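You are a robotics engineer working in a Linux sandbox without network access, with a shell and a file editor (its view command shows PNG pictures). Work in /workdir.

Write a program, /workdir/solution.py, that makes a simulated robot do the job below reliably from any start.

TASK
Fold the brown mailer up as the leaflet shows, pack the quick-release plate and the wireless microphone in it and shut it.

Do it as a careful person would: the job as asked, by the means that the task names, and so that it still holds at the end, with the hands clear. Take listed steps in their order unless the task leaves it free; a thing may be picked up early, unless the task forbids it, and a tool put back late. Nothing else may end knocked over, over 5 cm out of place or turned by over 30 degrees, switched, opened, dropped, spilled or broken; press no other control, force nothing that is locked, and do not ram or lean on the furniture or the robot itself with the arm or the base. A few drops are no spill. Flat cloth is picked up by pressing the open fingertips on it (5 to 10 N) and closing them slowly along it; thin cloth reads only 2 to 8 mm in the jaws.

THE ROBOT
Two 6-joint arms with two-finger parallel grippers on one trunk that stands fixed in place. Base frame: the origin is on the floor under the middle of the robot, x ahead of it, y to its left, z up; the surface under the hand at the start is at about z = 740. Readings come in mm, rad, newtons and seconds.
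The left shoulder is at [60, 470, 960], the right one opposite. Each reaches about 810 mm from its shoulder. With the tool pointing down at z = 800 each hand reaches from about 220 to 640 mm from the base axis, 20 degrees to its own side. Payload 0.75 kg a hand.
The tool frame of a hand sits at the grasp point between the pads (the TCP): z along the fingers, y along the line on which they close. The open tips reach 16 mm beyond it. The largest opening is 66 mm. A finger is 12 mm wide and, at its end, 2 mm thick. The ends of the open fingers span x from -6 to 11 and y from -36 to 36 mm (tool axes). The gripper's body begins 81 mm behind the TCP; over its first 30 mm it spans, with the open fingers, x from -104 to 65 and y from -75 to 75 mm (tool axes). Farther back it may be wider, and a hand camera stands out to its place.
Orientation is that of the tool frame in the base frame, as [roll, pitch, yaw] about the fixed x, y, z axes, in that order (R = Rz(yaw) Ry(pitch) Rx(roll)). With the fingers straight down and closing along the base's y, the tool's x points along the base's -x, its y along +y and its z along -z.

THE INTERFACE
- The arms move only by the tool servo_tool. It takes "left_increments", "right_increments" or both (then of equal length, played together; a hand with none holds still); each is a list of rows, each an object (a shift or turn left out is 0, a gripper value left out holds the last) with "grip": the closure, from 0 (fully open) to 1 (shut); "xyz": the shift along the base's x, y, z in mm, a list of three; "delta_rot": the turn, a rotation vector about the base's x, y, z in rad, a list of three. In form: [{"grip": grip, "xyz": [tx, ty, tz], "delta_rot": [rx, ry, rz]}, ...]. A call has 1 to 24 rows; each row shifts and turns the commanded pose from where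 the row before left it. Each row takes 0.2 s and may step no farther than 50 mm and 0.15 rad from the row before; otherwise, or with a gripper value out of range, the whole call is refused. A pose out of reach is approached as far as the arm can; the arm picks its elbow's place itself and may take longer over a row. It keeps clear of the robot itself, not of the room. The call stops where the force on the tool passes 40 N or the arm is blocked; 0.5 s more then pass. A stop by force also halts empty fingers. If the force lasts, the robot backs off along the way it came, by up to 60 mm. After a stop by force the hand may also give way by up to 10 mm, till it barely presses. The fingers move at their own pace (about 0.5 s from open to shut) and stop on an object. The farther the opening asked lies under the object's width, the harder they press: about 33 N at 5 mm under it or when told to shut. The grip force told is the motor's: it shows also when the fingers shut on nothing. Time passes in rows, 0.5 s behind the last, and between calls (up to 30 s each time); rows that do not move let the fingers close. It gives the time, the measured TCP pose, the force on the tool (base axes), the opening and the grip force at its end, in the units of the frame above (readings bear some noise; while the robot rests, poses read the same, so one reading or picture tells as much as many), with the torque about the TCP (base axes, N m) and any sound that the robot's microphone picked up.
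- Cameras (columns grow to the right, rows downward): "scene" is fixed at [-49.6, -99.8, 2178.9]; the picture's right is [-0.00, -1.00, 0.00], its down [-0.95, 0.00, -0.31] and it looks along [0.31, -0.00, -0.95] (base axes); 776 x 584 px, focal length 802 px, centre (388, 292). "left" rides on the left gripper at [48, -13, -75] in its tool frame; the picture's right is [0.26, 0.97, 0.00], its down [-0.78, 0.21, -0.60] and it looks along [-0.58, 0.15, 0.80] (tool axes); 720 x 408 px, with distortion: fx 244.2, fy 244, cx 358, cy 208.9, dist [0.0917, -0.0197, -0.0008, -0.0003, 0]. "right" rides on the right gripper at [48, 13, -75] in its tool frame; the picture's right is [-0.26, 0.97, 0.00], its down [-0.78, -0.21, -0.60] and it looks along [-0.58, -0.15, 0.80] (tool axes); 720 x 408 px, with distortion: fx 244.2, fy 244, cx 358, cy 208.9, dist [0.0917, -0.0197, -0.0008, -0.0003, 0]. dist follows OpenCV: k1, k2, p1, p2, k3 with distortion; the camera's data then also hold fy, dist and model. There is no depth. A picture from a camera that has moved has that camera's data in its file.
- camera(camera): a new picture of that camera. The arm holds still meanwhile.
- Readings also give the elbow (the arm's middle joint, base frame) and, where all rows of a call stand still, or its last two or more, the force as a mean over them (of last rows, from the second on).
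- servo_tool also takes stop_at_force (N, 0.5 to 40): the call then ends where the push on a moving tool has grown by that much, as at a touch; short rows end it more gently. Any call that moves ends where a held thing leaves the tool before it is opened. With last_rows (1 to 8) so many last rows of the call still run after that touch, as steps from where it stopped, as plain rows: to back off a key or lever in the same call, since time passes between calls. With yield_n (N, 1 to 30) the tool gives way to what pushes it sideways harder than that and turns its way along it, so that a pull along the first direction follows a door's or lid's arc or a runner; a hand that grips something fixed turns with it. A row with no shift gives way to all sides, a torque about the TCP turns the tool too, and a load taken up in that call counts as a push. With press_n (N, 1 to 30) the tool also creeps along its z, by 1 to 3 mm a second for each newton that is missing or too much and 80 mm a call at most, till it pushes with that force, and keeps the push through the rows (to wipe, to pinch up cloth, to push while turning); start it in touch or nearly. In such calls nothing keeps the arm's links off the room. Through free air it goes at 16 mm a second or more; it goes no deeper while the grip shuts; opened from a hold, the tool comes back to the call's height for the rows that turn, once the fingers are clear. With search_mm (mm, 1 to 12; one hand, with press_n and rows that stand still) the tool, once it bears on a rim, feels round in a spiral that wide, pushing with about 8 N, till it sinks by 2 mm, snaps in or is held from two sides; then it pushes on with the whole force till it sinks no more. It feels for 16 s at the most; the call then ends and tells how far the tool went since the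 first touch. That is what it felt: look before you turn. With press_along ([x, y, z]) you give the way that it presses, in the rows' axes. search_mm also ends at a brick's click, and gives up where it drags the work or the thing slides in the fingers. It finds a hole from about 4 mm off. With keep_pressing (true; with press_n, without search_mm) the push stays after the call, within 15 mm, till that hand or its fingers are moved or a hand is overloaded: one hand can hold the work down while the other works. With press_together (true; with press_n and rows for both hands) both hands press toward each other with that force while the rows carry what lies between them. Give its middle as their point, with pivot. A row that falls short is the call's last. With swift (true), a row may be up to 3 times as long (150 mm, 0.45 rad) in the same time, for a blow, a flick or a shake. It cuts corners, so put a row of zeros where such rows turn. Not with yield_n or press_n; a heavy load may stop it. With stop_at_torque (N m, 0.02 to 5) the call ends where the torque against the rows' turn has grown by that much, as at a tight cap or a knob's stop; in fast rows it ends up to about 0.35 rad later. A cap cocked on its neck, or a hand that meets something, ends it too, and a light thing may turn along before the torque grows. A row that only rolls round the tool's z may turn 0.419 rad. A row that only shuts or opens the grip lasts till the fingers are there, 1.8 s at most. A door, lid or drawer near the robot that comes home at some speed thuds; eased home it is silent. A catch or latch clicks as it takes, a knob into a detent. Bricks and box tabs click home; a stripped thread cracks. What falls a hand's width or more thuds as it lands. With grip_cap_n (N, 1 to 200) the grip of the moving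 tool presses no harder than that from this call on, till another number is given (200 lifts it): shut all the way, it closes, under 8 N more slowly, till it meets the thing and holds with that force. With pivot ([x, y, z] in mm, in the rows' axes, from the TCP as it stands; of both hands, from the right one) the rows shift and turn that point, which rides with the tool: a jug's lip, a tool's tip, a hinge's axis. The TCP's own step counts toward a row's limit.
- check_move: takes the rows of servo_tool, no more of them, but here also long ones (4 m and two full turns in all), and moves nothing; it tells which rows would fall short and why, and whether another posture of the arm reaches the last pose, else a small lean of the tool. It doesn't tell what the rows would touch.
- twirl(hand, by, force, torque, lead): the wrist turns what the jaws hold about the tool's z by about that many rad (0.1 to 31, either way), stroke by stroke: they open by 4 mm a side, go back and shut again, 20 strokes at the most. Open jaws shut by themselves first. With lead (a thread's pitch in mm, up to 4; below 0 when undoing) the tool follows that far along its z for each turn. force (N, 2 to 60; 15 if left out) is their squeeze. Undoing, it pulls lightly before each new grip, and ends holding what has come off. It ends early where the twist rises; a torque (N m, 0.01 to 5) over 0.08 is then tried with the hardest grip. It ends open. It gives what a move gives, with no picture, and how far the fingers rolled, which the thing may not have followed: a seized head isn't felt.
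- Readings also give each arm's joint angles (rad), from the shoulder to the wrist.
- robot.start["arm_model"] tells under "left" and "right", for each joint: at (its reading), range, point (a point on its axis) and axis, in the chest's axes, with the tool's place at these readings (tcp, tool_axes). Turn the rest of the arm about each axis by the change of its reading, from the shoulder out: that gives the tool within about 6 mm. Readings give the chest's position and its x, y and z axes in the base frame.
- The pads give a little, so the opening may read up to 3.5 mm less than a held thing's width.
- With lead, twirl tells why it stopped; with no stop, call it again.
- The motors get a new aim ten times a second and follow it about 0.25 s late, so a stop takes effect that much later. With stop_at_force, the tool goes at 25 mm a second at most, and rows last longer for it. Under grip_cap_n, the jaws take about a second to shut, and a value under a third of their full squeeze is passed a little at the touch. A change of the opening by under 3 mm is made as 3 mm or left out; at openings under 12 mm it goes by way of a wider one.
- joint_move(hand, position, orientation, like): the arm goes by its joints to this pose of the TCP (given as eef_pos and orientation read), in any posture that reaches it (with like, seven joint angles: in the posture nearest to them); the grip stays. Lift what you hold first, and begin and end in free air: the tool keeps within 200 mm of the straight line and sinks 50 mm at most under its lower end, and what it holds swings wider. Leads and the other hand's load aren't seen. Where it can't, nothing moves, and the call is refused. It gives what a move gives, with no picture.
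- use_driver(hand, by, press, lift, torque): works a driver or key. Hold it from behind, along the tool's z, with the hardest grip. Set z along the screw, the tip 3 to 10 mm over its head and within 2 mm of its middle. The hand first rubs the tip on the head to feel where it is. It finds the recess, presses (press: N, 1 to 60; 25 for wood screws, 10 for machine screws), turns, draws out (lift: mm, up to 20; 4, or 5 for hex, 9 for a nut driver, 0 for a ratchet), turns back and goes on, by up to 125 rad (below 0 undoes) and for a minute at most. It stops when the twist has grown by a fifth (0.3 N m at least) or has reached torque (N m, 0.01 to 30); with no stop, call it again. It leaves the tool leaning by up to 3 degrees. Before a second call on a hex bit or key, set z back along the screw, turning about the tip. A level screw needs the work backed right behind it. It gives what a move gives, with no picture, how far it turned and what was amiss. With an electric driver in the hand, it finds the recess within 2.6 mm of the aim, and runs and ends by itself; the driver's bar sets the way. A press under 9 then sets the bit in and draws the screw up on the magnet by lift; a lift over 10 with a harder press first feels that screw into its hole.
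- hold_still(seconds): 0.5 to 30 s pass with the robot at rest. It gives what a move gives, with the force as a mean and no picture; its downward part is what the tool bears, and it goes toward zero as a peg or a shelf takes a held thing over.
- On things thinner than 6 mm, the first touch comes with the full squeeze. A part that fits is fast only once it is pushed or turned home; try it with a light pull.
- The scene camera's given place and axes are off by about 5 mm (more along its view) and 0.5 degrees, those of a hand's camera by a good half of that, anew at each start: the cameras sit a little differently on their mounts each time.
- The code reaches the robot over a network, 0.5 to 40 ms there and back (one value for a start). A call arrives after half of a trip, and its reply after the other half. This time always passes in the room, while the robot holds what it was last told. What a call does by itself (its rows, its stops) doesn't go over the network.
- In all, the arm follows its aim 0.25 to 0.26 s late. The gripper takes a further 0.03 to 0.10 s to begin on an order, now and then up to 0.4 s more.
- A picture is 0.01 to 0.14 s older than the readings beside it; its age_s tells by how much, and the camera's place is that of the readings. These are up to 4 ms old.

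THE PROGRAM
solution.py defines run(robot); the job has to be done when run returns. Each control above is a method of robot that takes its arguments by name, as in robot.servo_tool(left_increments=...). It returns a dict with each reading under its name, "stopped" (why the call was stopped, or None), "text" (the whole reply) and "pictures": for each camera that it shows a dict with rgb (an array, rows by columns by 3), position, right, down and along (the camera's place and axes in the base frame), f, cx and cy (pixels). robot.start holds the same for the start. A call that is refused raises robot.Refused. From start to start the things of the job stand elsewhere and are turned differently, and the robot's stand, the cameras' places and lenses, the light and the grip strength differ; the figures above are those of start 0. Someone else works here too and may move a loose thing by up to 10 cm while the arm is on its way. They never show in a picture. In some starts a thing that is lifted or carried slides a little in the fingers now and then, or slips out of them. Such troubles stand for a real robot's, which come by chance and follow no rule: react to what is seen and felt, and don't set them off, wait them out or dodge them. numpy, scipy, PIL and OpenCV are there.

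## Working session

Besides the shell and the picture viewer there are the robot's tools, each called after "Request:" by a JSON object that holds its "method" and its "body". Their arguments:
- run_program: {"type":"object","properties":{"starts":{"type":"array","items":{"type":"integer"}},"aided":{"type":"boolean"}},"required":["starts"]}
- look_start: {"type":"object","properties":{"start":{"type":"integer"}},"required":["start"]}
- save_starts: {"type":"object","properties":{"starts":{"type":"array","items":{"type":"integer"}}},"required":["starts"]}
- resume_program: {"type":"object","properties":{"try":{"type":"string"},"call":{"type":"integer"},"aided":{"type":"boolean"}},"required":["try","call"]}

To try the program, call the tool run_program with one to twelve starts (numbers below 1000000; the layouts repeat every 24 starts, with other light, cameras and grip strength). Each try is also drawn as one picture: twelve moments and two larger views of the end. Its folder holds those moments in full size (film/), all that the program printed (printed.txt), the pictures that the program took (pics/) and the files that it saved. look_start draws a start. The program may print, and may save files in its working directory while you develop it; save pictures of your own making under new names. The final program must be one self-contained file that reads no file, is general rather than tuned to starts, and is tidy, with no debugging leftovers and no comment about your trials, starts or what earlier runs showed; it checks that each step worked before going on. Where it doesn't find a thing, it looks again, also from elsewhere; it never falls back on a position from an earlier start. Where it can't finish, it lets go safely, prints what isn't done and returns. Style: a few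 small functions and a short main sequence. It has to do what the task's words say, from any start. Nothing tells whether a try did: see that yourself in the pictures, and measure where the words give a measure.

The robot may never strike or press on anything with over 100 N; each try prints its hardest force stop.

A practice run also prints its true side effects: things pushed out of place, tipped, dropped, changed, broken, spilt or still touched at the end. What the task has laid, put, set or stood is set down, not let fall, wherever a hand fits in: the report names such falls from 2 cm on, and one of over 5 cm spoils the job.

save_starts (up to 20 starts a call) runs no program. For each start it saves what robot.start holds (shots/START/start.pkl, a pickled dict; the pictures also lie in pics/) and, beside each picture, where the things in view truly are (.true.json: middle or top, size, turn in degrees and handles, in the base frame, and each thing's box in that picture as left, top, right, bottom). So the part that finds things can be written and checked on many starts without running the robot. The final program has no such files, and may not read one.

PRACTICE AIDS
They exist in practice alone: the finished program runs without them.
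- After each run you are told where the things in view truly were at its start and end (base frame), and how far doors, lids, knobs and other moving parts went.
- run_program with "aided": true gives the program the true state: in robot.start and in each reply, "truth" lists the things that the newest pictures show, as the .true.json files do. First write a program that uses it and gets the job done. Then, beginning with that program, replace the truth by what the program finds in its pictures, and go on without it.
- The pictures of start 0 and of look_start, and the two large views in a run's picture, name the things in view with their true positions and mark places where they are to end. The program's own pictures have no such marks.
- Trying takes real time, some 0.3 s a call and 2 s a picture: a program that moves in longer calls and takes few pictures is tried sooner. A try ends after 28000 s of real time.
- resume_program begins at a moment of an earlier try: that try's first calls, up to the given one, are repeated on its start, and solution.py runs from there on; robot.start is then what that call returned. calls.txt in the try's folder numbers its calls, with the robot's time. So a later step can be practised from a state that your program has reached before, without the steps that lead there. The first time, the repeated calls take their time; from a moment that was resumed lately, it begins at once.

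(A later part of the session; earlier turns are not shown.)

Request:
{"method": "run_program", "body": {"starts": [502,482,483,487,491,492,493,496,498,311,313,316], "aided": true}}

```text
start 502: the program ran to its end; ended at 880 s after 507 calls; force stops 0; side effects: none; picture: runs/092_start502/film.png
truly, at the start (base frame, mm): brown mailer middle [367.0, -24.0, 741.0], turned -161.0 degrees; quick-release plate middle [423.0, 269.0, 748.0], turned -108.0 degrees; brown mailer inside top [368.0, -28.0, 743.0], turned -161.0 degrees; wireless microphone middle [400.0, -438.0, 749.0], turned -165.0 degrees; brown mailer lid middle [427.0, -199.0, 741.0], turned to -0.0 degrees (shut 90.0, open 0.0); brown mailer right lid wing middle [323.0, -236.0, 741.0], turned to 0.0 degrees (shut 90.0, open 0.0); brown mailer back wall middle [397.0, -112.0, 741.0], turned to -0.0 degrees (shut 90.0, open 0.0); brown mailer right back ear middle [281.0, -151.0, 741.0], turned to 0.0 degrees (shut 90.0, open 0.0); brown mailer tuck flap middle [456.0, -281.0, 741.0], turned to -0.0 degrees (shut 90.0, open 0.0); brown mailer left lid wing middle [532.0, -163.0, 741.0], turned to 0.0 degrees (shut 90.0, open 0.0); brown mailer right outer wall middle [244.0, -67.0, 741.0], turned to 0.0 degrees (shut 90.0, open 0.0); brown mailer left back ear middle [512.0, -71.0, 741.0], turned to 0.0 degrees (shut 90.0, open 0.0); brown mailer right wall top middle [211.0, -78.0, 741.0], turned to 0.0 degrees (shut 90.0, open 0.0); brown mailer front wall middle [336.0, 63.0, 741.0], turned to 0.0 degrees (shut 90.0, open 0.0); brown mailer right front ear middle [221.0, 22.0, 741.0], turned to -0.0 degrees (shut 90.0, open 0.0); brown mailer right inner wall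 middle [178.0, -90.0, 741.0], turned to 0.0 degrees (shut 90.0, open 0.0)
truly, at the end (base frame, mm): brown mailer middle [408.0, 9.0, 741.0], turned -91.0 degrees; quick-release plate middle [400.0, 433.0, 748.0], turned 146.0 degrees; brown mailer inside top [412.0, 9.0, 743.0], turned -91.0 degrees; wireless microphone middle [400.0, -431.0, 749.0], turned -148.0 degrees; brown mailer left wall top middle [410.0, 104.0, 805.0], turned to 79.8 degrees (shut 90.0, open 0.0); brown mailer left lid wing middle [474.0, 118.0, 865.0], turned to -0.7 degrees (shut 90.0, open 0.0); brown mailer left outer wall middle [410.0, 107.0, 773.0], turned to 89.6 degrees (shut 90.0, open 0.0); brown mailer left inner wall middle [410.0, 100.0, 775.0], turned to 99.5 degrees (shut 90.0, open 0.0); brown mailer right wall top middle [407.0, -86.0, 805.0], turned to 80.7 degrees (shut 90.0, open 0.0); brown mailer right lid wing middle [470.0, -102.0, 865.0], turned to 0.6 degrees (shut 90.0, open 0.0); brown mailer right front ear middle [372.0, -86.0, 772.0], turned to 89.5 degrees (shut 90.0, open 0.0); brown mailer right outer wall middle [407.0, -90.0, 773.0], turned to 89.6 degrees (shut 90.0, open 0.0); brown mailer right inner wall middle [407.0, -82.0, 775.0], turned to 98.6 degrees (shut 90.0, open 0.0); brown mailer front wall middle [346.0, 10.0, 773.0], turned to 88.9 degrees (shut 90.0, open 0.0); brown mailer lid middle [472.0, 8.0, 864.0], turned to -0.1 degrees (shut 90.0, open 0.0); brown mailer tuck flap middle [474.0, 8.0, 952.0], turned to 0.0 degrees (shut 90.0, open 0.0)
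truly, parts that move: brown mailer lid turns from 90 (shut) to 0 (open) degrees: -0 at the start, -0.5 to 0.4 on the way, -0.1 at the end; brown mailer right lid wing turns from 90 (shut) to 0 (open) degrees: 0 at the start, 0 to 0.7 on the way, 0.6 at the end; brown mailer back wall turns from 90 (shut) to 0 (open) degrees: -0 at the start, -0.4 to 138.6 on the way, 88.8 at the end; brown mailer right back ear turns from 90 (shut) to 0 (open) degrees: 0 at the start, -17 to 164.2 on the way, 89.5 at the end; brown mailer tuck flap turns from 90 (shut) to 0 (open) degrees: -0 at the start, -0 to -0 on the way, 0 at the end; brown mailer left lid wing turns from 90 (shut) to 0 (open) degrees: 0 at the start, -0.8 to 0.2 on the way, -0.7 at the end; brown mailer right outer wall turns from 90 (shut) to 0 (open) degrees: 0 at the start, -0.1 to 95.4 on the way, 89.6 at the end; brown mailer left back ear turns from 90 (shut) to 0 (open) degrees: 0 at the start, -17.1 to 164.8 on the way, 89.5 at the end
Backing off: forced
Backing off: forced

start 482: the program ran to its end; ended at 832 s after 473 calls; force stops 1, the hardest at 40 N; side effects: return box flap is still touched; picture: runs/092_start482/film.png
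truly, at the start (base frame, mm): brown mailer middle [321.0, -17.0, 741.0], turned -107.0 degrees; quick-release plate middle [441.0, 317.0, 748.0], turned -82.0 degrees; brown mailer inside top [325.0, -18.0, 743.0], turned -107.0 degrees; wireless microphone middle [457.0, -281.0, 749.0], turned 89.0 degrees; brown mailer right outer wall middle [282.0, -141.0, 741.0], turned to 0.0 degrees (shut 90.0, open 0.0); brown mailer right back ear middle [372.0, -161.0, 741.0], turned to 0.0 degrees (shut 90.0, open 0.0); brown mailer right wall top middle [272.0, -174.0, 741.0], turned to 0.0 degrees (shut 90.0, open 0.0); brown mailer back wall middle [410.0, -45.0, 741.0], turned to -0.0 degrees (shut 90.0, open 0.0); brown mailer right inner wall middle [261.0, -207.0, 741.0], turned to 0.0 degrees (shut 90.0, open 0.0); brown mailer left outer wall middle [360.0, 107.0, 741.0], turned to 0.0 degrees (shut 90.0, open 0.0); brown mailer left wall top middle [371.0, 141.0, 741.0], turned to 0.0 degrees (shut 90.0, open 0.0); brown mailer right front ear middle [197.0, -106.0, 741.0], turned to -0.0 degrees (shut 90.0, open 0.0); brown mailer left front ear middle [271.0, 128.0, 741.0], turned to -0.0 degrees (shut 90.0, open 0.0); brown mailer left inner wall middle [381.0, 173.0, 741.0], turned to 0.0 degrees (shut 90.0, open 0.0); brown mailer right lid wing middle [465.0, -178.0, 741.0], turned to 0.0 degrees (shut 90.0, open 0.0); brown mailer front wall middle [233.0, 11.0, 741.0], turned to 0.0 degrees (shut 90.0, open 0.0)
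truly, at the end (base frame, mm): brown mailer middle [285.0, -205.0, 741.0], turned -111.0 degrees; quick-release plate middle [393.0, 434.0, 748.0], turned 146.0 degrees; brown mailer inside top [289.0, -206.0, 743.0], turned -111.0 degrees; wireless microphone middle [396.0, -431.0, 749.0], turned -146.0 degrees; brown mailer right lid wing middle [306.0, -331.0, 860.0], turned to 1.3 degrees (shut 90.0, open 0.0); brown mailer right inner wall middle [246.0, -307.0, 817.0], turned to 60.1 degrees (shut 90.0, open 0.0); brown mailer right back ear middle [292.0, -312.0, 779.0], turned to 83.2 degrees (shut 90.0, open 0.0); brown mailer right wall top middle [237.0, -331.0, 797.0], turned to 31.4 degrees (shut 90.0, open 0.0); brown mailer lid middle [346.0, -228.0, 859.0], turned to 33.4 degrees (shut 90.0, open 0.0); brown mailer right outer wall middle [244.0, -314.0, 767.0], turned to 54.7 degrees (shut 90.0, open 0.0); brown mailer tuck flap middle [323.0, -219.0, 944.0], turned to 1.1 degrees (shut 90.0, open 0.0); brown mailer back wall middle [352.0, -230.0, 772.0], turned to 72.1 degrees (shut 90.0, open 0.0); brown mailer right front ear middle [209.0, -280.0, 779.0], turned to 84.9 degrees (shut 90.0, open 0.0); brown mailer front wall middle [218.0, -180.0, 771.0], turned to 71.9 degrees (shut 90.0, open 0.0); brown mailer left lid wing middle [384.0, -124.0, 860.0], turned to 0.9 degrees (shut 90.0, open 0.0); brown mailer left back ear middle [367.0, -122.0, 778.0], turned to 65.4 degrees (shut 90.0, open 0.0)
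truly, parts that move: brown mailer right outer wall turns from 90 (shut) to 0 (open) degrees: 0 at the start, -0.1 to 96.6 on the way, 54.7 at the end; brown mailer right back ear turns from 90 (shut) to 0 (open) degrees: 0 at the start, -16.7 to 165.1 on the way, 83.2 at the end; brown mailer right wall top turns from 90 (shut) to 0 (open) degrees: 0 at the start, 0 to 98.3 on the way, 31.4 at the end; brown mailer back wall turns from 90 (shut) to 0 (open) degrees: -0 at the start, -0.4 to 139.2 on the way, 72.1 at the end; brown mailer right inner wall turns from 90 (shut) to 0 (open) degrees: 0 at the start, 0 to 111 on the way, 60.1 at the end; brown mailer left outer wall turns from 90 (shut) to 0 (open) degrees: 0 at the start, -0.1 to 15.7 on the way, 0.1 at the end; brown mailer left wall top turns from 90 (shut) to 0 (open) degrees: 0 at the start, -1.4 to 13.5 on the way, -1.3 at the end; brown mailer right front ear turns from 90 (shut) to 0 (open) degrees: -0 at the start, -17.1 to 169.1 on the way, 84.9 at the end
Backing off: forced
Backing off: stopped in row 5 (right hand): the force on the tool passed its limit at 40 N (the readings are from after the stop); the commanded pose is now the measured one
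FAIL lockR the mailer is not to be seen

start 483: the program ran to its end; ended at 1070 s after 593 calls; force stops 2, the hardest at 41 N; side effects: none; picture: runs/092_start483/film.png
truly, at the start (base frame, mm): brown mailer middle [323.0, -104.0, 741.0], turned -87.0 degrees; quick-release plate middle [510.0, 250.0, 748.0], turned -156.0 degrees; brown mailer inside top [327.0, -104.0, 743.0], turned -87.0 degrees; wireless microphone middle [474.0, -288.0, 749.0], turned -93.0 degrees; brown mailer right outer wall middle [330.0, -234.0, 741.0], turned to 0.0 degrees (shut 90.0, open 0.0); brown mailer right wall top middle [331.0, -268.0, 741.0], turned to 0.0 degrees (shut 90.0, open 0.0); brown mailer right inner wall middle [333.0, -303.0, 741.0], turned to 0.0 degrees (shut 90.0, open 0.0); brown mailer right back ear middle [421.0, -221.0, 741.0], turned to 0.0 degrees (shut 90.0, open 0.0); brown mailer right front ear middle [238.0, -231.0, 741.0], turned to -0.0 degrees (shut 90.0, open 0.0); brown mailer back wall middle [416.0, -99.0, 741.0], turned to -0.0 degrees (shut 90.0, open 0.0); brown mailer front wall middle [230.0, -109.0, 741.0], turned to 0.0 degrees (shut 90.0, open 0.0); brown mailer left inner wall middle [312.0, 95.0, 741.0], turned to 0.0 degrees (shut 90.0, open 0.0); brown mailer right lid wing middle [514.0, -204.0, 741.0], turned to 0.0 degrees (shut 90.0, open 0.0); brown mailer left wall top middle [314.0, 61.0, 741.0], turned to 0.0 degrees (shut 90.0, open 0.0); brown mailer left outer wall middle [316.0, 26.0, 741.0], turned to 0.0 degrees (shut 90.0, open 0.0); brown mailer left back ear middle [408.0, 23.0, 741.0], turned to 0.0 degrees (shut 90.0, open 0.0)
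truly, at the end (base frame, mm): brown mailer middle [412.0, 43.0, 741.0], turned -100.0 degrees; quick-release plate middle [411.0, 425.0, 748.0], turned 147.0 degrees; brown mailer inside top [416.0, 42.0, 743.0], turned -100.0 degrees; wireless microphone middle [403.0, -434.0, 749.0], turned 33.0 degrees; brown mailer left inner wall middle [447.0, 238.0, 752.0], turned to 17.1 degrees (shut 90.0, open 0.0); brown mailer left wall top middle [441.0, 205.0, 742.0], turned to 0.6 degrees (shut 90.0, open 0.0); brown mailer left front ear middle [374.0, 148.0, 782.0], turned to 87.1 degrees (shut 90.0, open 0.0); brown mailer left outer wall middle [435.0, 171.0, 742.0], turned to 0.4 degrees (shut 90.0, open 0.0); brown mailer right wall top middle [388.0, -90.0, 796.0], turned to 26.0 degrees (shut 90.0, open 0.0); brown mailer left back ear middle [477.0, 130.0, 780.0], turned to 84.8 degrees (shut 90.0, open 0.0); brown mailer right inner wall middle [393.0, -64.0, 814.0], turned to 71.6 degrees (shut 90.0, open 0.0); brown mailer right outer wall middle [391.0, -72.0, 767.0], turned to 54.7 degrees (shut 90.0, open 0.0); brown mailer left lid wing middle [542.0, 132.0, 855.0], turned to -0.9 degrees (shut 90.0, open 0.0); brown mailer right lid wing middle [503.0, -86.0, 854.0], turned to -1.4 degrees (shut 90.0, open 0.0); brown mailer right front ear middle [340.0, -43.0, 782.0], turned to 84.7 degrees (shut 90.0, open 0.0); brown mailer front wall middle [334.0, 57.0, 767.0], turned to 55.9 degrees (shut 90.0, open 0.0)
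truly, parts that move: brown mailer right outer wall turns from 90 (shut) to 0 (open) degrees: 0 at the start, -0.1 to 96 on the way, 54.7 at the end; brown mailer right wall top turns from 90 (shut) to 0 (open) degrees: 0 at the start, 0 to 90.6 on the way, 26 at the end; brown mailer right inner wall turns from 90 (shut) to 0 (open) degrees: 0 at the start, 0 to 120.7 on the way, 71.6 at the end; brown mailer right back ear turns from 90 (shut) to 0 (open) degrees: 0 at the start, -17.3 to 163.7 on the way, 82.8 at the end; brown mailer right front ear turns from 90 (shut) to 0 (open) degrees: -0 at the start, -16.5 to 170.4 on the way, 84.7 at the end; brown mailer back wall turns from 90 (shut) to 0 (open) degrees: -0 at the start, -0.3 to 138.6 on the way, 66 at the end; brown mailer front wall turns from 90 (shut) to 0 (open) degrees: 0 at the start, 0 to 140 on the way, 55.9 at the end; brown mailer left inner wall turns from 90 (shut) to 0 (open) degrees: 0 at the start, 0 to 42.1 on the way, 17.1 at the end
Backing off: the item is not in the fingers
Backing off: forced
Backing off: stopped in row 5 (right hand): the force on the tool passed its limit at 40 N (the readings are from after the stop); the commanded pose is now the measured one
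Backing off: stopped in row 9 (right hand): the force on the tool passed its limit at 41 N (the readings are from after the stop); the commanded pose is now the measured one
FAIL lockR the side does not lock

start 487: the program ran to its end; ended at 792 s after 476 calls; force stops 0; side effects: none; picture: runs/092_start487/film.png
truly, at the start (base frame, mm): brown mailer middle [300.0, -25.0, 741.0], turned -102.0 degrees; quick-release plate middle [489.0, 365.0, 748.0], turned -31.0 degrees; brown mailer inside top [304.0, -25.0, 743.0], turned -102.0 degrees; wireless microphone middle [382.0, -278.0, 749.0], turned 32.0 degrees; brown mailer right back ear middle [363.0, -164.0, 741.0], turned to 0.0 degrees (shut 90.0, open 0.0); brown mailer right outer wall middle [272.0, -152.0, 741.0], turned to 0.0 degrees (shut 90.0, open 0.0); brown mailer right wall top middle [265.0, -186.0, 741.0], turned to 0.0 degrees (shut 90.0, open 0.0); brown mailer left wall top middle [335.0, 137.0, 741.0], turned to 0.0 degrees (shut 90.0, open 0.0); brown mailer left outer wall middle [327.0, 103.0, 741.0], turned to 0.0 degrees (shut 90.0, open 0.0); brown mailer left inner wall middle [342.0, 170.0, 741.0], turned to 0.0 degrees (shut 90.0, open 0.0); brown mailer back wall middle [391.0, -44.0, 741.0], turned to -0.0 degrees (shut 90.0, open 0.0); brown mailer right inner wall middle [258.0, -219.0, 741.0], turned to 0.0 degrees (shut 90.0, open 0.0); brown mailer left front ear middle [236.0, 115.0, 741.0], turned to -0.0 degrees (shut 90.0, open 0.0); brown mailer left back ear middle [415.0, 76.0, 741.0], turned to 0.0 degrees (shut 90.0, open 0.0); brown mailer right lid wing middle [458.0, -172.0, 741.0], turned to 0.0 degrees (shut 90.0, open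 0.0); brown mailer right front ear middle [184.0, -125.0, 741.0], turned to -0.0 degrees (shut 90.0, open 0.0)
truly, at the end (base frame, mm): brown mailer middle [393.0, 6.0, 741.0], turned -92.0 degrees; quick-release plate middle [394.0, 428.0, 748.0], turned -33.0 degrees; brown mailer inside top [397.0, 6.0, 743.0], turned -92.0 degrees; wireless microphone middle [392.0, -430.0, 749.0], turned 33.0 degrees; brown mailer left wall top middle [395.0, 101.0, 805.0], turned to 79.8 degrees (shut 90.0, open 0.0); brown mailer left lid wing middle [460.0, 115.0, 865.0], turned to 0.6 degrees (shut 90.0, open 0.0); brown mailer left outer wall middle [395.0, 105.0, 773.0], turned to 89.6 degrees (shut 90.0, open 0.0); brown mailer right lid wing middle [454.0, -106.0, 865.0], turned to 0.1 degrees (shut 90.0, open 0.0); brown mailer right wall top middle [390.0, -89.0, 805.0], turned to 80.9 degrees (shut 90.0, open 0.0); brown mailer left inner wall middle [395.0, 98.0, 775.0], turned to 99.5 degrees (shut 90.0, open 0.0); brown mailer right front ear middle [355.0, -88.0, 772.0], turned to 89.5 degrees (shut 90.0, open 0.0); brown mailer right outer wall middle [390.0, -92.0, 773.0], turned to 89.6 degrees (shut 90.0, open 0.0); brown mailer right inner wall middle [390.0, -85.0, 775.0], turned to 98.3 degrees (shut 90.0, open 0.0); brown mailer right back ear middle [424.0, -90.0, 772.0], turned to 89.5 degrees (shut 90.0, open 0.0); leaflet middle [677.0, -273.0, 873.0], turned -106.0 degrees; brown mailer front wall middle [330.0, 8.0, 773.0], turned to 88.9 degrees (shut 90.0, open 0.0)
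truly, parts that move: brown mailer right back ear turns from 90 (shut) to 0 (open) degrees: 0 at the start, -16.7 to 164.1 on the way, 89.5 at the end; brown mailer right outer wall turns from 90 (shut) to 0 (open) degrees: 0 at the start, -0.1 to 95.3 on the way, 89.6 at the end; brown mailer right wall top turns from 90 (shut) to 0 (open) degrees: 0 at the start, 0 to 94.9 on the way, 80.9 at the end; brown mailer left wall top turns from 90 (shut) to 0 (open) degrees: 0 at the start, 0 to 99.2 on the way, 79.8 at the end; brown mailer left outer wall turns from 90 (shut) to 0 (open) degrees: 0 at the start, -0.2 to 90.4 on the way, 89.6 at the end; brown mailer left inner wall turns from 90 (shut) to 0 (open) degrees: 0 at the start, 0 to 109.4 on the way, 99.5 at the end; brown mailer back wall turns from 90 (shut) to 0 (open) degrees: -0 at the start, -0.3 to 138.6 on the way, 88.9 at the end; brown mailer right inner wall turns from 90 (shut) to 0 (open) degrees: 0 at the start, 0 to 108.7 on the way, 98.3 at the end
Backing off: forced
Backing off: forced

start 491: the program ran to its end; ended at 841 s after 492 calls; force stops 0; side effects: none; picture: runs/092_start491/film.png
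truly, at the start (base frame, mm): brown mailer middle [341.0, -64.0, 741.0], turned -73.0 degrees; quick-release plate middle [533.0, 253.0, 748.0], turned -166.0 degrees; brown mailer inside top [345.0, -63.0, 743.0], turned -73.0 degrees; wireless microphone middle [552.0, -287.0, 749.0], turned -95.0 degrees; brown mailer right wall top middle [390.0, -222.0, 741.0], turned to 0.0 degrees (shut 90.0, open 0.0); brown mailer right inner wall middle [400.0, -254.0, 741.0], turned to 0.0 degrees (shut 90.0, open 0.0); brown mailer right outer wall middle [380.0, -188.0, 741.0], turned to 0.0 degrees (shut 90.0, open 0.0); brown mailer right front ear middle [290.0, -209.0, 741.0], turned to -0.0 degrees (shut 90.0, open 0.0); brown mailer right back ear middle [465.0, -154.0, 741.0], turned to 0.0 degrees (shut 90.0, open 0.0); brown mailer front wall middle [252.0, -92.0, 741.0], turned to 0.0 degrees (shut 90.0, open 0.0); brown mailer back wall middle [430.0, -36.0, 741.0], turned to -0.0 degrees (shut 90.0, open 0.0); brown mailer right lid wing middle [551.0, -114.0, 741.0], turned to 0.0 degrees (shut 90.0, open 0.0); brown mailer lid middle [517.0, -9.0, 741.0], turned to -0.0 degrees (shut 90.0, open 0.0); brown mailer left outer wall middle [302.0, 60.0, 741.0], turned to 0.0 degrees (shut 90.0, open 0.0); brown mailer left front ear middle [217.0, 25.0, 741.0], turned to -0.0 degrees (shut 90.0, open 0.0); brown mailer left back ear middle [392.0, 80.0, 741.0], turned to 0.0 degrees (shut 90.0, open 0.0)
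truly, at the end (base frame, mm): brown mailer middle [404.0, -2.0, 741.0], turned -90.0 degrees; quick-release plate middle [394.0, 420.0, 748.0], turned 148.0 degrees; brown mailer inside top [408.0, -2.0, 743.0], turned -90.0 degrees; wireless microphone middle [394.0, -432.0, 749.0], turned 35.0 degrees; brown mailer right wall top middle [404.0, -97.0, 805.0], turned to 81.5 degrees (shut 90.0, open 0.0); brown mailer right front ear middle [370.0, -97.0, 772.0], turned to 89.5 degrees (shut 90.0, open 0.0); brown mailer right lid wing middle [469.0, -112.0, 865.0], turned to 0.1 degrees (shut 90.0, open 0.0); brown mailer left wall top middle [404.0, 93.0, 805.0], turned to 79.6 degrees (shut 90.0, open 0.0); brown mailer right outer wall middle [404.0, -101.0, 773.0], turned to 89.6 degrees (shut 90.0, open 0.0); brown mailer left lid wing middle [468.0, 108.0, 865.0], turned to 1.0 degrees (shut 90.0, open 0.0); brown mailer left outer wall middle [404.0, 96.0, 773.0], turned to 89.6 degrees (shut 90.0, open 0.0); brown mailer right inner wall middle [404.0, -94.0, 775.0], turned to 97.8 degrees (shut 90.0, open 0.0); brown mailer left inner wall middle [404.0, 89.0, 775.0], turned to 99.7 degrees (shut 90.0, open 0.0); brown mailer right back ear middle [439.0, -97.0, 772.0], turned to 89.5 degrees (shut 90.0, open 0.0); brown mailer front wall middle [342.0, -2.0, 773.0], turned to 88.9 degrees (shut 90.0, open 0.0); brown mailer lid middle [468.0, -2.0, 864.0], turned to -0.2 degrees (shut 90.0, open 0.0)
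truly, parts that move: brown mailer right wall top turns from 90 (shut) to 0 (open) degrees: 0 at the start, 0 to 98.2 on the way, 81.5 at the end; brown mailer right inner wall turns from 90 (shut) to 0 (open) degrees: 0 at the start, 0 to 105.4 on the way, 97.8 at the end; brown mailer right outer wall turns from 90 (shut) to 0 (open) degrees: 0 at the start, -0.1 to 96.6 on the way, 89.6 at the end; brown mailer right front ear turns from 90 (shut) to 0 (open) degrees: -0 at the start, -16.9 to 171.2 on the way, 89.5 at the end; brown mailer right back ear turns from 90 (shut) to 0 (open) degrees: 0 at the start, -16.6 to 165.3 on the way, 89.5 at the end; brown mailer front wall turns from 90 (shut) to 0 (open) degrees: 0 at the start, -0.5 to 139.3 on the way, 88.9 at the end; brown mailer back wall turns from 90 (shut) to 0 (open) degrees: -0 at the start, -0.2 to 138.5 on the way, 88.9 at the end; brown mailer right lid wing turns from 90 (shut) to 0 (open) degrees: 0 at the start, 0 to 0.1 on the way, 0.1 at the end
Backing off: forced
Backing off: forced

start 492: the program ran to its end; ended at 1052 s after 550 calls; force stops 0; side effects: none; picture: runs/092_start492/film.png
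truly, at the start (base frame, mm): brown mailer middle [286.0, 16.0, 741.0], turned -82.0 degrees; quick-release plate middle [406.0, 306.0, 748.0], turned 59.0 degrees; brown mailer inside top [290.0, 16.0, 743.0], turned -82.0 degrees; wireless microphone middle [340.0, -258.0, 749.0], turned 23.0 degrees; brown mailer right outer wall middle [305.0, -113.0, 741.0], turned to 0.0 degrees (shut 90.0, open 0.0); brown mailer right wall top middle [310.0, -147.0, 741.0], turned to 0.0 degrees (shut 90.0, open 0.0); brown mailer right inner wall middle [315.0, -181.0, 741.0], turned to 0.0 degrees (shut 90.0, open 0.0); brown mailer right back ear middle [395.0, -92.0, 741.0], turned to 0.0 degrees (shut 90.0, open 0.0); brown mailer right front ear middle [213.0, -119.0, 741.0], turned to -0.0 degrees (shut 90.0, open 0.0); brown mailer left back ear middle [359.0, 150.0, 741.0], turned to 0.0 degrees (shut 90.0, open 0.0); brown mailer left outer wall middle [267.0, 144.0, 741.0], turned to 0.0 degrees (shut 90.0, open 0.0); brown mailer left wall top middle [262.0, 179.0, 741.0], turned to 0.0 degrees (shut 90.0, open 0.0); brown mailer left inner wall middle [257.0, 213.0, 741.0], turned to 0.0 degrees (shut 90.0, open 0.0); brown mailer back wall middle [378.0, 30.0, 741.0], turned to -0.0 degrees (shut 90.0, open 0.0); brown mailer right lid wing middle [486.0, -66.0, 741.0], turned to 0.0 degrees (shut 90.0, open 0.0); brown mailer front wall middle [194.0, 2.0, 741.0], turned to 0.0 degrees (shut 90.0, open 0.0)
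truly, at the end (base frame, mm): brown mailer middle [389.0, 30.0, 741.0], turned -95.0 degrees; quick-release plate middle [394.0, 432.0, 748.0], turned -32.0 degrees; brown mailer inside top [393.0, 30.0, 743.0], turned -95.0 degrees; wireless microphone middle [399.0, -423.0, 749.0], turned 34.0 degrees; brown mailer left inner wall middle [407.0, 227.0, 752.0], turned to 16.9 degrees (shut 90.0, open 0.0); brown mailer left wall top middle [404.0, 194.0, 742.0], turned to 0.7 degrees (shut 90.0, open 0.0); brown mailer left front ear middle [361.0, 133.0, 775.0], turned to 80.4 degrees (shut 90.0, open 0.0); brown mailer left outer wall middle [401.0, 160.0, 742.0], turned to 0.4 degrees (shut 90.0, open 0.0); brown mailer left lid wing middle [467.0, 134.0, 865.0], turned to 0.6 degrees (shut 90.0, open 0.0); brown mailer left back ear middle [432.0, 125.0, 772.0], turned to 83.2 degrees (shut 90.0, open 0.0); brown mailer right lid wing middle [447.0, -86.0, 865.0], turned to 1.3 degrees (shut 90.0, open 0.0); brown mailer right wall top middle [380.0, -64.0, 805.0], turned to 78.8 degrees (shut 90.0, open 0.0); brown mailer right outer wall middle [380.0, -68.0, 773.0], turned to 89.7 degrees (shut 90.0, open 0.0); brown mailer right front ear middle [343.0, -61.0, 775.0], turned to 89.7 degrees (shut 90.0, open 0.0); brown mailer right inner wall middle [381.0, -61.0, 775.0], turned to 100.4 degrees (shut 90.0, open 0.0); brown mailer front wall middle [324.0, 36.0, 773.0], turned to 83.6 degrees (shut 90.0, open 0.0)
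truly, parts that move: brown mailer right outer wall turns from 90 (shut) to 0 (open) degrees: 0 at the start, -0.1 to 95.3 on the way, 89.7 at the end; brown mailer right wall top turns from 90 (shut) to 0 (open) degrees: 0 at the start, 0 to 98.1 on the way, 78.8 at the end; brown mailer right inner wall turns from 90 (shut) to 0 (open) degrees: 0 at the start, 0 to 119.2 on the way, 100.4 at the end; brown mailer right back ear turns from 90 (shut) to 0 (open) degrees: 0 at the start, -16.8 to 164.7 on the way, 89.6 at the end; brown mailer right front ear turns from 90 (shut) to 0 (open) degrees: -0 at the start, -16.4 to 170.5 on the way, 89.7 at the end; brown mailer left back ear turns from 90 (shut) to 0 (open) degrees: 0 at the start, -16.5 to 165.5 on the way, 83.2 at the end; brown mailer left outer wall turns from 90 (shut) to 0 (open) degrees: 0 at the start, -0.1 to 1.7 on the way, 0.4 at the end; brown mailer left wall top turns from 90 (shut) to 0 (open) degrees: 0 at the start, 0 to 13.1 on the way, 0.7 at the end
Backing off: stopped (right hand): the held thing left the tool; the commanded pose is now the measured one
FAIL lockR the side does not lock

start 493: the program ran to its end; ended at 1024 s after 574 calls; force stops 0; side effects: none; picture: runs/092_start493/film.png
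truly, at the start (base frame, mm): brown mailer middle [287.0, -17.0, 741.0], turned -85.0 degrees; quick-release plate middle [507.0, 217.0, 748.0], turned 1.0 degrees; brown mailer inside top [291.0, -17.0, 743.0], turned -85.0 degrees; wireless microphone middle [451.0, -298.0, 749.0], turned 132.0 degrees; brown mailer left back ear middle [367.0, 113.0, 741.0], turned to 0.0 degrees (shut 90.0, open 0.0); brown mailer left outer wall middle [275.0, 112.0, 741.0], turned to 0.0 degrees (shut 90.0, open 0.0); brown mailer left wall top middle [272.0, 147.0, 741.0], turned to 0.0 degrees (shut 90.0, open 0.0); brown mailer right inner wall middle [305.0, -215.0, 741.0], turned to 0.0 degrees (shut 90.0, open 0.0); brown mailer right wall top middle [302.0, -181.0, 741.0], turned to 0.0 degrees (shut 90.0, open 0.0); brown mailer back wall middle [380.0, -9.0, 741.0], turned to -0.0 degrees (shut 90.0, open 0.0); brown mailer left inner wall middle [269.0, 181.0, 741.0], turned to 0.0 degrees (shut 90.0, open 0.0); brown mailer right outer wall middle [298.0, -147.0, 741.0], turned to 0.0 degrees (shut 90.0, open 0.0); brown mailer right back ear middle [389.0, -131.0, 741.0], turned to 0.0 degrees (shut 90.0, open 0.0); brown mailer left lid wing middle [461.0, 110.0, 741.0], turned to 0.0 degrees (shut 90.0, open 0.0); brown mailer left front ear middle [184.0, 97.0, 741.0], turned to -0.0 degrees (shut 90.0, open 0.0); brown mailer lid middle [470.0, 0.0, 741.0], turned to -0.0 degrees (shut 90.0, open 0.0)
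truly, at the end (base frame, mm): brown mailer middle [392.0, -7.0, 741.0], turned -93.0 degrees; quick-release plate middle [388.0, 428.0, 748.0], turned -33.0 degrees; brown mailer inside top [396.0, -7.0, 743.0], turned -93.0 degrees; wireless microphone middle [387.0, -430.0, 749.0], turned -147.0 degrees; brown mailer right lid wing middle [451.0, -120.0, 865.0], turned to -1.3 degrees (shut 90.0, open 0.0); brown mailer right wall top middle [387.0, -102.0, 805.0], turned to 79.7 degrees (shut 90.0, open 0.0); brown mailer right front ear middle [352.0, -100.0, 772.0], turned to 89.5 degrees (shut 90.0, open 0.0); brown mailer right outer wall middle [387.0, -105.0, 773.0], turned to 89.6 degrees (shut 90.0, open 0.0); brown mailer right inner wall middle [387.0, -98.0, 775.0], turned to 99.5 degrees (shut 90.0, open 0.0); brown mailer left wall top middle [397.0, 88.0, 805.0], turned to 81.2 degrees (shut 90.0, open 0.0); brown mailer right back ear middle [422.0, -103.0, 772.0], turned to 89.5 degrees (shut 90.0, open 0.0); brown mailer left lid wing middle [462.0, 100.0, 865.0], turned to 0.8 degrees (shut 90.0, open 0.0); brown mailer left outer wall middle [397.0, 92.0, 773.0], turned to 89.6 degrees (shut 90.0, open 0.0); brown mailer left inner wall middle [397.0, 85.0, 775.0], turned to 98.1 degrees (shut 90.0, open 0.0); brown mailer front wall middle [330.0, -3.0, 773.0], turned to 88.9 degrees (shut 90.0, open 0.0); brown mailer lid middle [456.0, -10.0, 864.0], turned to -0.3 degrees (shut 90.0, open 0.0)
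truly, parts that move: brown mailer left back ear turns from 90 (shut) to 0 (open) degrees: 0 at the start, -17.3 to 164.3 on the way, 89.6 at the end; brown mailer left outer wall turns from 90 (shut) to 0 (open) degrees: 0 at the start, -0.1 to 90.4 on the way, 89.6 at the end; brown mailer left wall top turns from 90 (shut) to 0 (open) degrees: 0 at the start, 0 to 98.2 on the way, 81.2 at the end; brown mailer right inner wall turns from 90 (shut) to 0 (open) degrees: 0 at the start, 0 to 111.4 on the way, 99.5 at the end; brown mailer right wall top turns from 90 (shut) to 0 (open) degrees: 0 at the start, 0 to 95.1 on the way, 79.7 at the end; brown mailer back wall turns from 90 (shut) to 0 (open) degrees: -0 at the start, -0.3 to 138.9 on the way, 88.9 at the end; brown mailer left inner wall turns from 90 (shut) to 0 (open) degrees: 0 at the start, 0 to 110 on the way, 98.1 at the end; brown mailer right outer wall turns from 90 (shut) to 0 (open) degrees: 0 at the start, -0.1 to 95.9 on the way, 89.6 at the end
Backing off: the item is not in the fingers
Backing off: forced
Backing off: forced

start 496: the program ran to its end; ended at 1265 s after 639 calls; force stops 0; side effects: none; picture: runs/092_start496/film.png
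truly, at the start (base frame, mm): brown mailer middle [349.0, 15.0, 741.0], turned -63.0 degrees; quick-release plate middle [568.0, 307.0, 748.0], turned -68.0 degrees; brown mailer inside top [353.0, 17.0, 743.0], turned -63.0 degrees; wireless microphone middle [546.0, -235.0, 749.0], turned -74.0 degrees; brown mailer left back ear middle [376.0, 166.0, 741.0], turned to 0.0 degrees (shut 90.0, open 0.0); brown mailer left lid wing middle [465.0, 197.0, 741.0], turned to 0.0 degrees (shut 90.0, open 0.0); brown mailer left outer wall middle [291.0, 131.0, 741.0], turned to 0.0 degrees (shut 90.0, open 0.0); brown mailer left wall top middle [275.0, 163.0, 741.0], turned to 0.0 degrees (shut 90.0, open 0.0); brown mailer left inner wall middle [260.0, 193.0, 741.0], turned to 0.0 degrees (shut 90.0, open 0.0); brown mailer right front ear middle [322.0, -135.0, 741.0], turned to -0.0 degrees (shut 90.0, open 0.0); brown mailer back wall middle [432.0, 57.0, 741.0], turned to -0.0 degrees (shut 90.0, open 0.0); brown mailer right outer wall middle [407.0, -101.0, 741.0], turned to 0.0 degrees (shut 90.0, open 0.0); brown mailer lid middle [514.0, 98.0, 741.0], turned to -0.0 degrees (shut 90.0, open 0.0); brown mailer right wall top middle [423.0, -132.0, 741.0], turned to 0.0 degrees (shut 90.0, open 0.0); brown mailer right inner wall middle [438.0, -163.0, 741.0], turned to 0.0 degrees (shut 90.0, open 0.0); brown mailer front wall middle [266.0, -26.0, 741.0], turned to 0.0 degrees (shut 90.0, open 0.0)
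truly, at the end (base frame, mm): brown mailer middle [392.0, 18.0, 741.0], turned -89.0 degrees; quick-release plate middle [387.0, 435.0, 748.0], turned -32.0 degrees; brown mailer inside top [396.0, 18.0, 743.0], turned -89.0 degrees; wireless microphone middle [397.0, -428.0, 749.0], turned 34.0 degrees; brown mailer left inner wall middle [387.0, 208.0, 770.0], turned to 34.3 degrees (shut 90.0, open 0.0); brown mailer left wall top middle [387.0, 182.0, 748.0], turned to 4.3 degrees (shut 90.0, open 0.0); brown mailer left outer wall middle [388.0, 148.0, 745.0], turned to 5.6 degrees (shut 90.0, open 0.0); brown mailer left lid wing middle [454.0, 130.0, 865.0], turned to 0.1 degrees (shut 90.0, open 0.0); brown mailer left front ear middle [355.0, 114.0, 772.0], turned to 85.9 degrees (shut 90.0, open 0.0); brown mailer left back ear middle [425.0, 121.0, 773.0], turned to 75.2 degrees (shut 90.0, open 0.0); brown mailer right wall top middle [394.0, -77.0, 805.0], turned to 82.9 degrees (shut 90.0, open 0.0); brown mailer right lid wing middle [460.0, -91.0, 865.0], turned to 0.1 degrees (shut 90.0, open 0.0); brown mailer right front ear middle [360.0, -78.0, 772.0], turned to 89.5 degrees (shut 90.0, open 0.0); brown mailer right outer wall middle [394.0, -81.0, 773.0], turned to 89.6 degrees (shut 90.0, open 0.0); brown mailer right inner wall middle [394.0, -74.0, 774.0], turned to 96.4 degrees (shut 90.0, open 0.0); brown mailer front wall middle [330.0, 16.0, 773.0], turned to 89.0 degrees (shut 90.0, open 0.0)
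truly, parts that move: brown mailer left back ear turns from 90 (shut) to 0 (open) degrees: 0 at the start, -17.1 to 165.2 on the way, 75.2 at the end; brown mailer left lid wing turns from 90 (shut) to 0 (open) degrees: 0 at the start, 0 to 0.2 on the way, 0.1 at the end; brown mailer left outer wall turns from 90 (shut) to 0 (open) degrees: 0 at the start, -0.1 to 5.6 on the way, 5.6 at the end; brown mailer left wall top turns from 90 (shut) to 0 (open) degrees: 0 at the start, 0 to 13.3 on the way, 4.3 at the end; brown mailer left inner wall turns from 90 (shut) to 0 (open) degrees: 0 at the start, 0 to 40.7 on the way, 34.3 at the end; brown mailer right front ear turns from 90 (shut) to 0 (open) degrees: -0 at the start, -16.3 to 168.6 on the way, 89.5 at the end; brown mailer back wall turns from 90 (shut) to 0 (open) degrees: -0 at the start, -0.2 to 138.5 on the way, 88.2 at the end; brown mailer right outer wall turns from 90 (shut) to 0 (open) degrees: 0 at the start, -0.1 to 95.2 on the way, 89.6 at the end
Backing off: forced
Backing off: forced
Backing off: the side has not rolled over
Backing off: the side has not rolled over
Backing off: the side has not rolled over
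Backing off: the side has not rolled over
Backing off: the side has not rolled over
FAIL lockL the side does not lock

start 498: the program ran to its end; ended at 1163 s after 612 calls; force stops 0; side effects: none; picture: runs/092_start498/film.png
truly, at the start (base frame, mm): brown mailer middle [362.0, -87.0, 741.0], turned -71.0 degrees; quick-release plate middle [555.0, 177.0, 748.0], turned -87.0 degrees; brown mailer inside top [366.0, -86.0, 743.0], turned -71.0 degrees; wireless microphone middle [568.0, -228.0, 749.0], turned 86.0 degrees; brown mailer right outer wall middle [403.0, -210.0, 741.0], turned to 0.0 degrees (shut 90.0, open 0.0); brown mailer right wall top middle [415.0, -243.0, 741.0], turned to 0.0 degrees (shut 90.0, open 0.0); brown mailer right front ear middle [314.0, -232.0, 741.0], turned to -0.0 degrees (shut 90.0, open 0.0); brown mailer right inner wall middle [426.0, -276.0, 741.0], turned to 0.0 degrees (shut 90.0, open 0.0); brown mailer right back ear middle [488.0, -174.0, 741.0], turned to 0.0 degrees (shut 90.0, open 0.0); brown mailer left inner wall middle [299.0, 102.0, 741.0], turned to 0.0 degrees (shut 90.0, open 0.0); brown mailer front wall middle [274.0, -117.0, 741.0], turned to 0.0 degrees (shut 90.0, open 0.0); brown mailer left wall top middle [309.0, 69.0, 741.0], turned to 0.0 degrees (shut 90.0, open 0.0); brown mailer left outer wall middle [321.0, 36.0, 741.0], turned to 0.0 degrees (shut 90.0, open 0.0); brown mailer left front ear middle [236.0, 0.0, 741.0], turned to -0.0 degrees (shut 90.0, open 0.0); brown mailer back wall middle [450.0, -57.0, 741.0], turned to -0.0 degrees (shut 90.0, open 0.0); brown mailer left back ear middle [410.0, 58.0, 741.0], turned to 0.0 degrees (shut 90.0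, open 0.0)
truly, at the end (base frame, mm): brown mailer middle [401.0, 28.0, 741.0], turned -92.0 degrees; quick-release plate middle [390.0, 431.0, 748.0], turned 148.0 degrees; brown mailer inside top [405.0, 28.0, 743.0], turned -92.0 degrees; wireless microphone middle [389.0, -425.0, 749.0], turned -147.0 degrees; brown mailer left wall top middle [405.0, 123.0, 805.0], turned to 79.5 degrees (shut 90.0, open 0.0); brown mailer left outer wall middle [405.0, 127.0, 773.0], turned to 89.6 degrees (shut 90.0, open 0.0); brown mailer left lid wing middle [478.0, 136.0, 865.0], turned to 0.2 degrees (shut 90.0, open 0.0); brown mailer left inner wall middle [405.0, 119.0, 775.0], turned to 99.7 degrees (shut 90.0, open 0.0); brown mailer right wall top middle [397.0, -67.0, 805.0], turned to 76.5 degrees (shut 90.0, open 0.0); brown mailer right lid wing middle [468.0, -85.0, 865.0], turned to 4.1 degrees (shut 90.0, open 0.0); brown mailer right front ear middle [363.0, -65.0, 772.0], turned to 89.6 degrees (shut 90.0, open 0.0); brown mailer right outer wall middle [397.0, -70.0, 773.0], turned to 89.7 degrees (shut 90.0, open 0.0); brown mailer right inner wall middle [398.0, -63.0, 775.0], turned to 103.0 degrees (shut 90.0, open 0.0); brown mailer front wall middle [339.0, 31.0, 773.0], turned to 88.9 degrees (shut 90.0, open 0.0); brown mailer lid middle [474.0, 25.0, 864.0], turned to -8.2 degrees (shut 90.0, open 0.0); brown mailer back wall middle [463.0, 26.0, 773.0], turned to 88.8 degrees (shut 90.0, open 0.0)
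truly, parts that move: brown mailer right outer wall turns from 90 (shut) to 0 (open) degrees: 0 at the start, -0.1 to 95.3 on the way, 89.7 at the end; brown mailer right wall top turns from 90 (shut) to 0 (open) degrees: 0 at the start, -0.1 to 98.3 on the way, 76.5 at the end; brown mailer right front ear turns from 90 (shut) to 0 (open) degrees: -0 at the start, -16.6 to 170.9 on the way, 89.6 at the end; brown mailer right inner wall turns from 90 (shut) to 0 (open) degrees: 0 at the start, 0 to 118.6 on the way, 103 at the end; brown mailer right back ear turns from 90 (shut) to 0 (open) degrees: 0 at the start, -16.8 to 166.2 on the way, 89.6 at the end; brown mailer left inner wall turns from 90 (shut) to 0 (open) degrees: 0 at the start, 0 to 108.1 on the way, 99.7 at the end; brown mailer front wall turns from 90 (shut) to 0 (open) degrees: 0 at the start, 0 to 139.5 on the way, 88.9 at the end; brown mailer left wall top turns from 90 (shut) to 0 (open) degrees: 0 at the start, 0 to 98.3 on the way, 79.5 at the end
Backing off: forced
Backing off: forced

start 311: the program ran to its end; ended at 824 s after 492 calls; force stops 0; side effects: none; picture: runs/092_start311/film.png
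truly, at the start (base frame, mm): brown mailer middle [345.0, -53.0, 741.0], turned -77.0 degrees; quick-release plate middle [568.0, 166.0, 748.0], turned 88.0 degrees; brown mailer inside top [349.0, -52.0, 743.0], turned -77.0 degrees; wireless microphone middle [495.0, -396.0, 749.0], turned 46.0 degrees; brown mailer right inner wall middle [390.0, -247.0, 741.0], turned to 0.0 degrees (shut 90.0, open 0.0); brown mailer right wall top middle [382.0, -213.0, 741.0], turned to 0.0 degrees (shut 90.0, open 0.0); brown mailer left outer wall middle [315.0, 74.0, 741.0], turned to 0.0 degrees (shut 90.0, open 0.0); brown mailer left back ear middle [406.0, 87.0, 741.0], turned to 0.0 degrees (shut 90.0, open 0.0); brown mailer left wall top middle [307.0, 107.0, 741.0], turned to 0.0 degrees (shut 90.0, open 0.0); brown mailer right outer wall middle [374.0, -180.0, 741.0], turned to 0.0 degrees (shut 90.0, open 0.0); brown mailer left inner wall middle [299.0, 141.0, 741.0], turned to 0.0 degrees (shut 90.0, open 0.0); brown mailer right back ear middle [462.0, -151.0, 741.0], turned to 0.0 degrees (shut 90.0, open 0.0); brown mailer left front ear middle [227.0, 45.0, 741.0], turned to -0.0 degrees (shut 90.0, open 0.0); brown mailer back wall middle [435.0, -32.0, 741.0], turned to -0.0 degrees (shut 90.0, open 0.0); brown mailer right front ear middle [283.0, -193.0, 741.0], turned to -0.0 degrees (shut 90.0, open 0.0); brown mailer left lid wing middle [500.0, 97.0, 741.0], turned to 0.0 degrees (shut 90.0, open 0.0)
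truly, at the end (base frame, mm): brown mailer middle [401.0, 15.0, 741.0], turned -92.0 degrees; quick-release plate middle [399.0, 427.0, 748.0], turned -31.0 degrees; brown mailer inside top [405.0, 15.0, 743.0], turned -92.0 degrees; wireless microphone middle [398.0, -429.0, 749.0], turned 33.0 degrees; brown mailer left wall top middle [404.0, 110.0, 805.0], turned to 82.5 degrees (shut 90.0, open 0.0); brown mailer left lid wing middle [469.0, 123.0, 865.0], turned to -0.6 degrees (shut 90.0, open 0.0); brown mailer left outer wall middle [404.0, 113.0, 773.0], turned to 89.6 degrees (shut 90.0, open 0.0); brown mailer left inner wall middle [404.0, 106.0, 774.0], turned to 96.8 degrees (shut 90.0, open 0.0); brown mailer right lid wing middle [461.0, -98.0, 865.0], turned to 0.1 degrees (shut 90.0, open 0.0); brown mailer right wall top middle [397.0, -80.0, 805.0], turned to 80.7 degrees (shut 90.0, open 0.0); brown mailer right front ear middle [363.0, -79.0, 772.0], turned to 89.5 degrees (shut 90.0, open 0.0); brown mailer right outer wall middle [397.0, -83.0, 773.0], turned to 89.6 degrees (shut 90.0, open 0.0); brown mailer right inner wall middle [397.0, -76.0, 775.0], turned to 98.6 degrees (shut 90.0, open 0.0); brown mailer front wall middle [339.0, 17.0, 773.0], turned to 89.0 degrees (shut 90.0, open 0.0); brown mailer lid middle [465.0, 13.0, 864.0], turned to -0.4 degrees (shut 90.0, open 0.0); brown mailer tuck flap middle [467.0, 13.0, 952.0], turned to -0.0 degrees (shut 90.0, open 0.0)
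truly, parts that move: brown mailer right inner wall turns from 90 (shut) to 0 (open) degrees: 0 at the start, 0 to 107 on the way, 98.6 at the end; brown mailer right wall top turns from 90 (shut) to 0 (open) degrees: 0 at the start, 0 to 98.4 on the way, 80.7 at the end; brown mailer left outer wall turns from 90 (shut) to 0 (open) degrees: 0 at the start, -0.1 to 90.4 on the way, 89.6 at the end; brown mailer left back ear turns from 90 (shut) to 0 (open) degrees: 0 at the start, -17.4 to 164.1 on the way, 89.6 at the end; brown mailer left wall top turns from 90 (shut) to 0 (open) degrees: 0 at the start, -0.1 to 98.2 on the way, 82.5 at the end; brown mailer right outer wall turns from 90 (shut) to 0 (open) degrees: 0 at the start, -0.1 to 96.3 on the way, 89.6 at the end; brown mailer left inner wall turns from 90 (shut) to 0 (open) degrees: 0 at the start, 0 to 109.4 on the way, 96.8 at the end; brown mailer right back ear turns from 90 (shut) to 0 (open) degrees: 0 at the start, -16.6 to 167.2 on the way, 89.5 at the end
Backing off: forced
Backing off: forced

start 313: the program ran to its end; ended at 931 s after 521 calls; force stops 0; side effects: none; picture: runs/092_start313/film.png
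truly, at the start (base frame, mm): brown mailer middle [294.0, -19.0, 741.0], turned -104.0 degrees; quick-release plate middle [388.0, 267.0, 748.0], turned -168.0 degrees; brown mailer inside top [298.0, -20.0, 743.0], turned -104.0 degrees; wireless microphone middle [448.0, -438.0, 749.0], turned 165.0 degrees; brown mailer right lid wing middle [448.0, -171.0, 741.0], turned to 0.0 degrees (shut 90.0, open 0.0); brown mailer right back ear middle [354.0, -160.0, 741.0], turned to 0.0 degrees (shut 90.0, open 0.0); brown mailer right inner wall middle [247.0, -213.0, 741.0], turned to 0.0 degrees (shut 90.0, open 0.0); brown mailer right wall top middle [255.0, -180.0, 741.0], turned to 0.0 degrees (shut 90.0, open 0.0); brown mailer right outer wall middle [264.0, -146.0, 741.0], turned to 0.0 degrees (shut 90.0, open 0.0); brown mailer left outer wall middle [325.0, 107.0, 741.0], turned to 0.0 degrees (shut 90.0, open 0.0); brown mailer left front ear middle [234.0, 121.0, 741.0], turned to -0.0 degrees (shut 90.0, open 0.0); brown mailer front wall middle [204.0, 2.0, 741.0], turned to 0.0 degrees (shut 90.0, open 0.0); brown mailer left wall top middle [333.0, 141.0, 741.0], turned to 0.0 degrees (shut 90.0, open 0.0); brown mailer left inner wall middle [341.0, 174.0, 741.0], turned to 0.0 degrees (shut 90.0, open 0.0); brown mailer lid middle [473.0, -63.0, 741.0], turned to -0.0 degrees (shut 90.0, open 0.0); leaflet middle [635.0, -442.0, 873.0], turned -87.0 degrees
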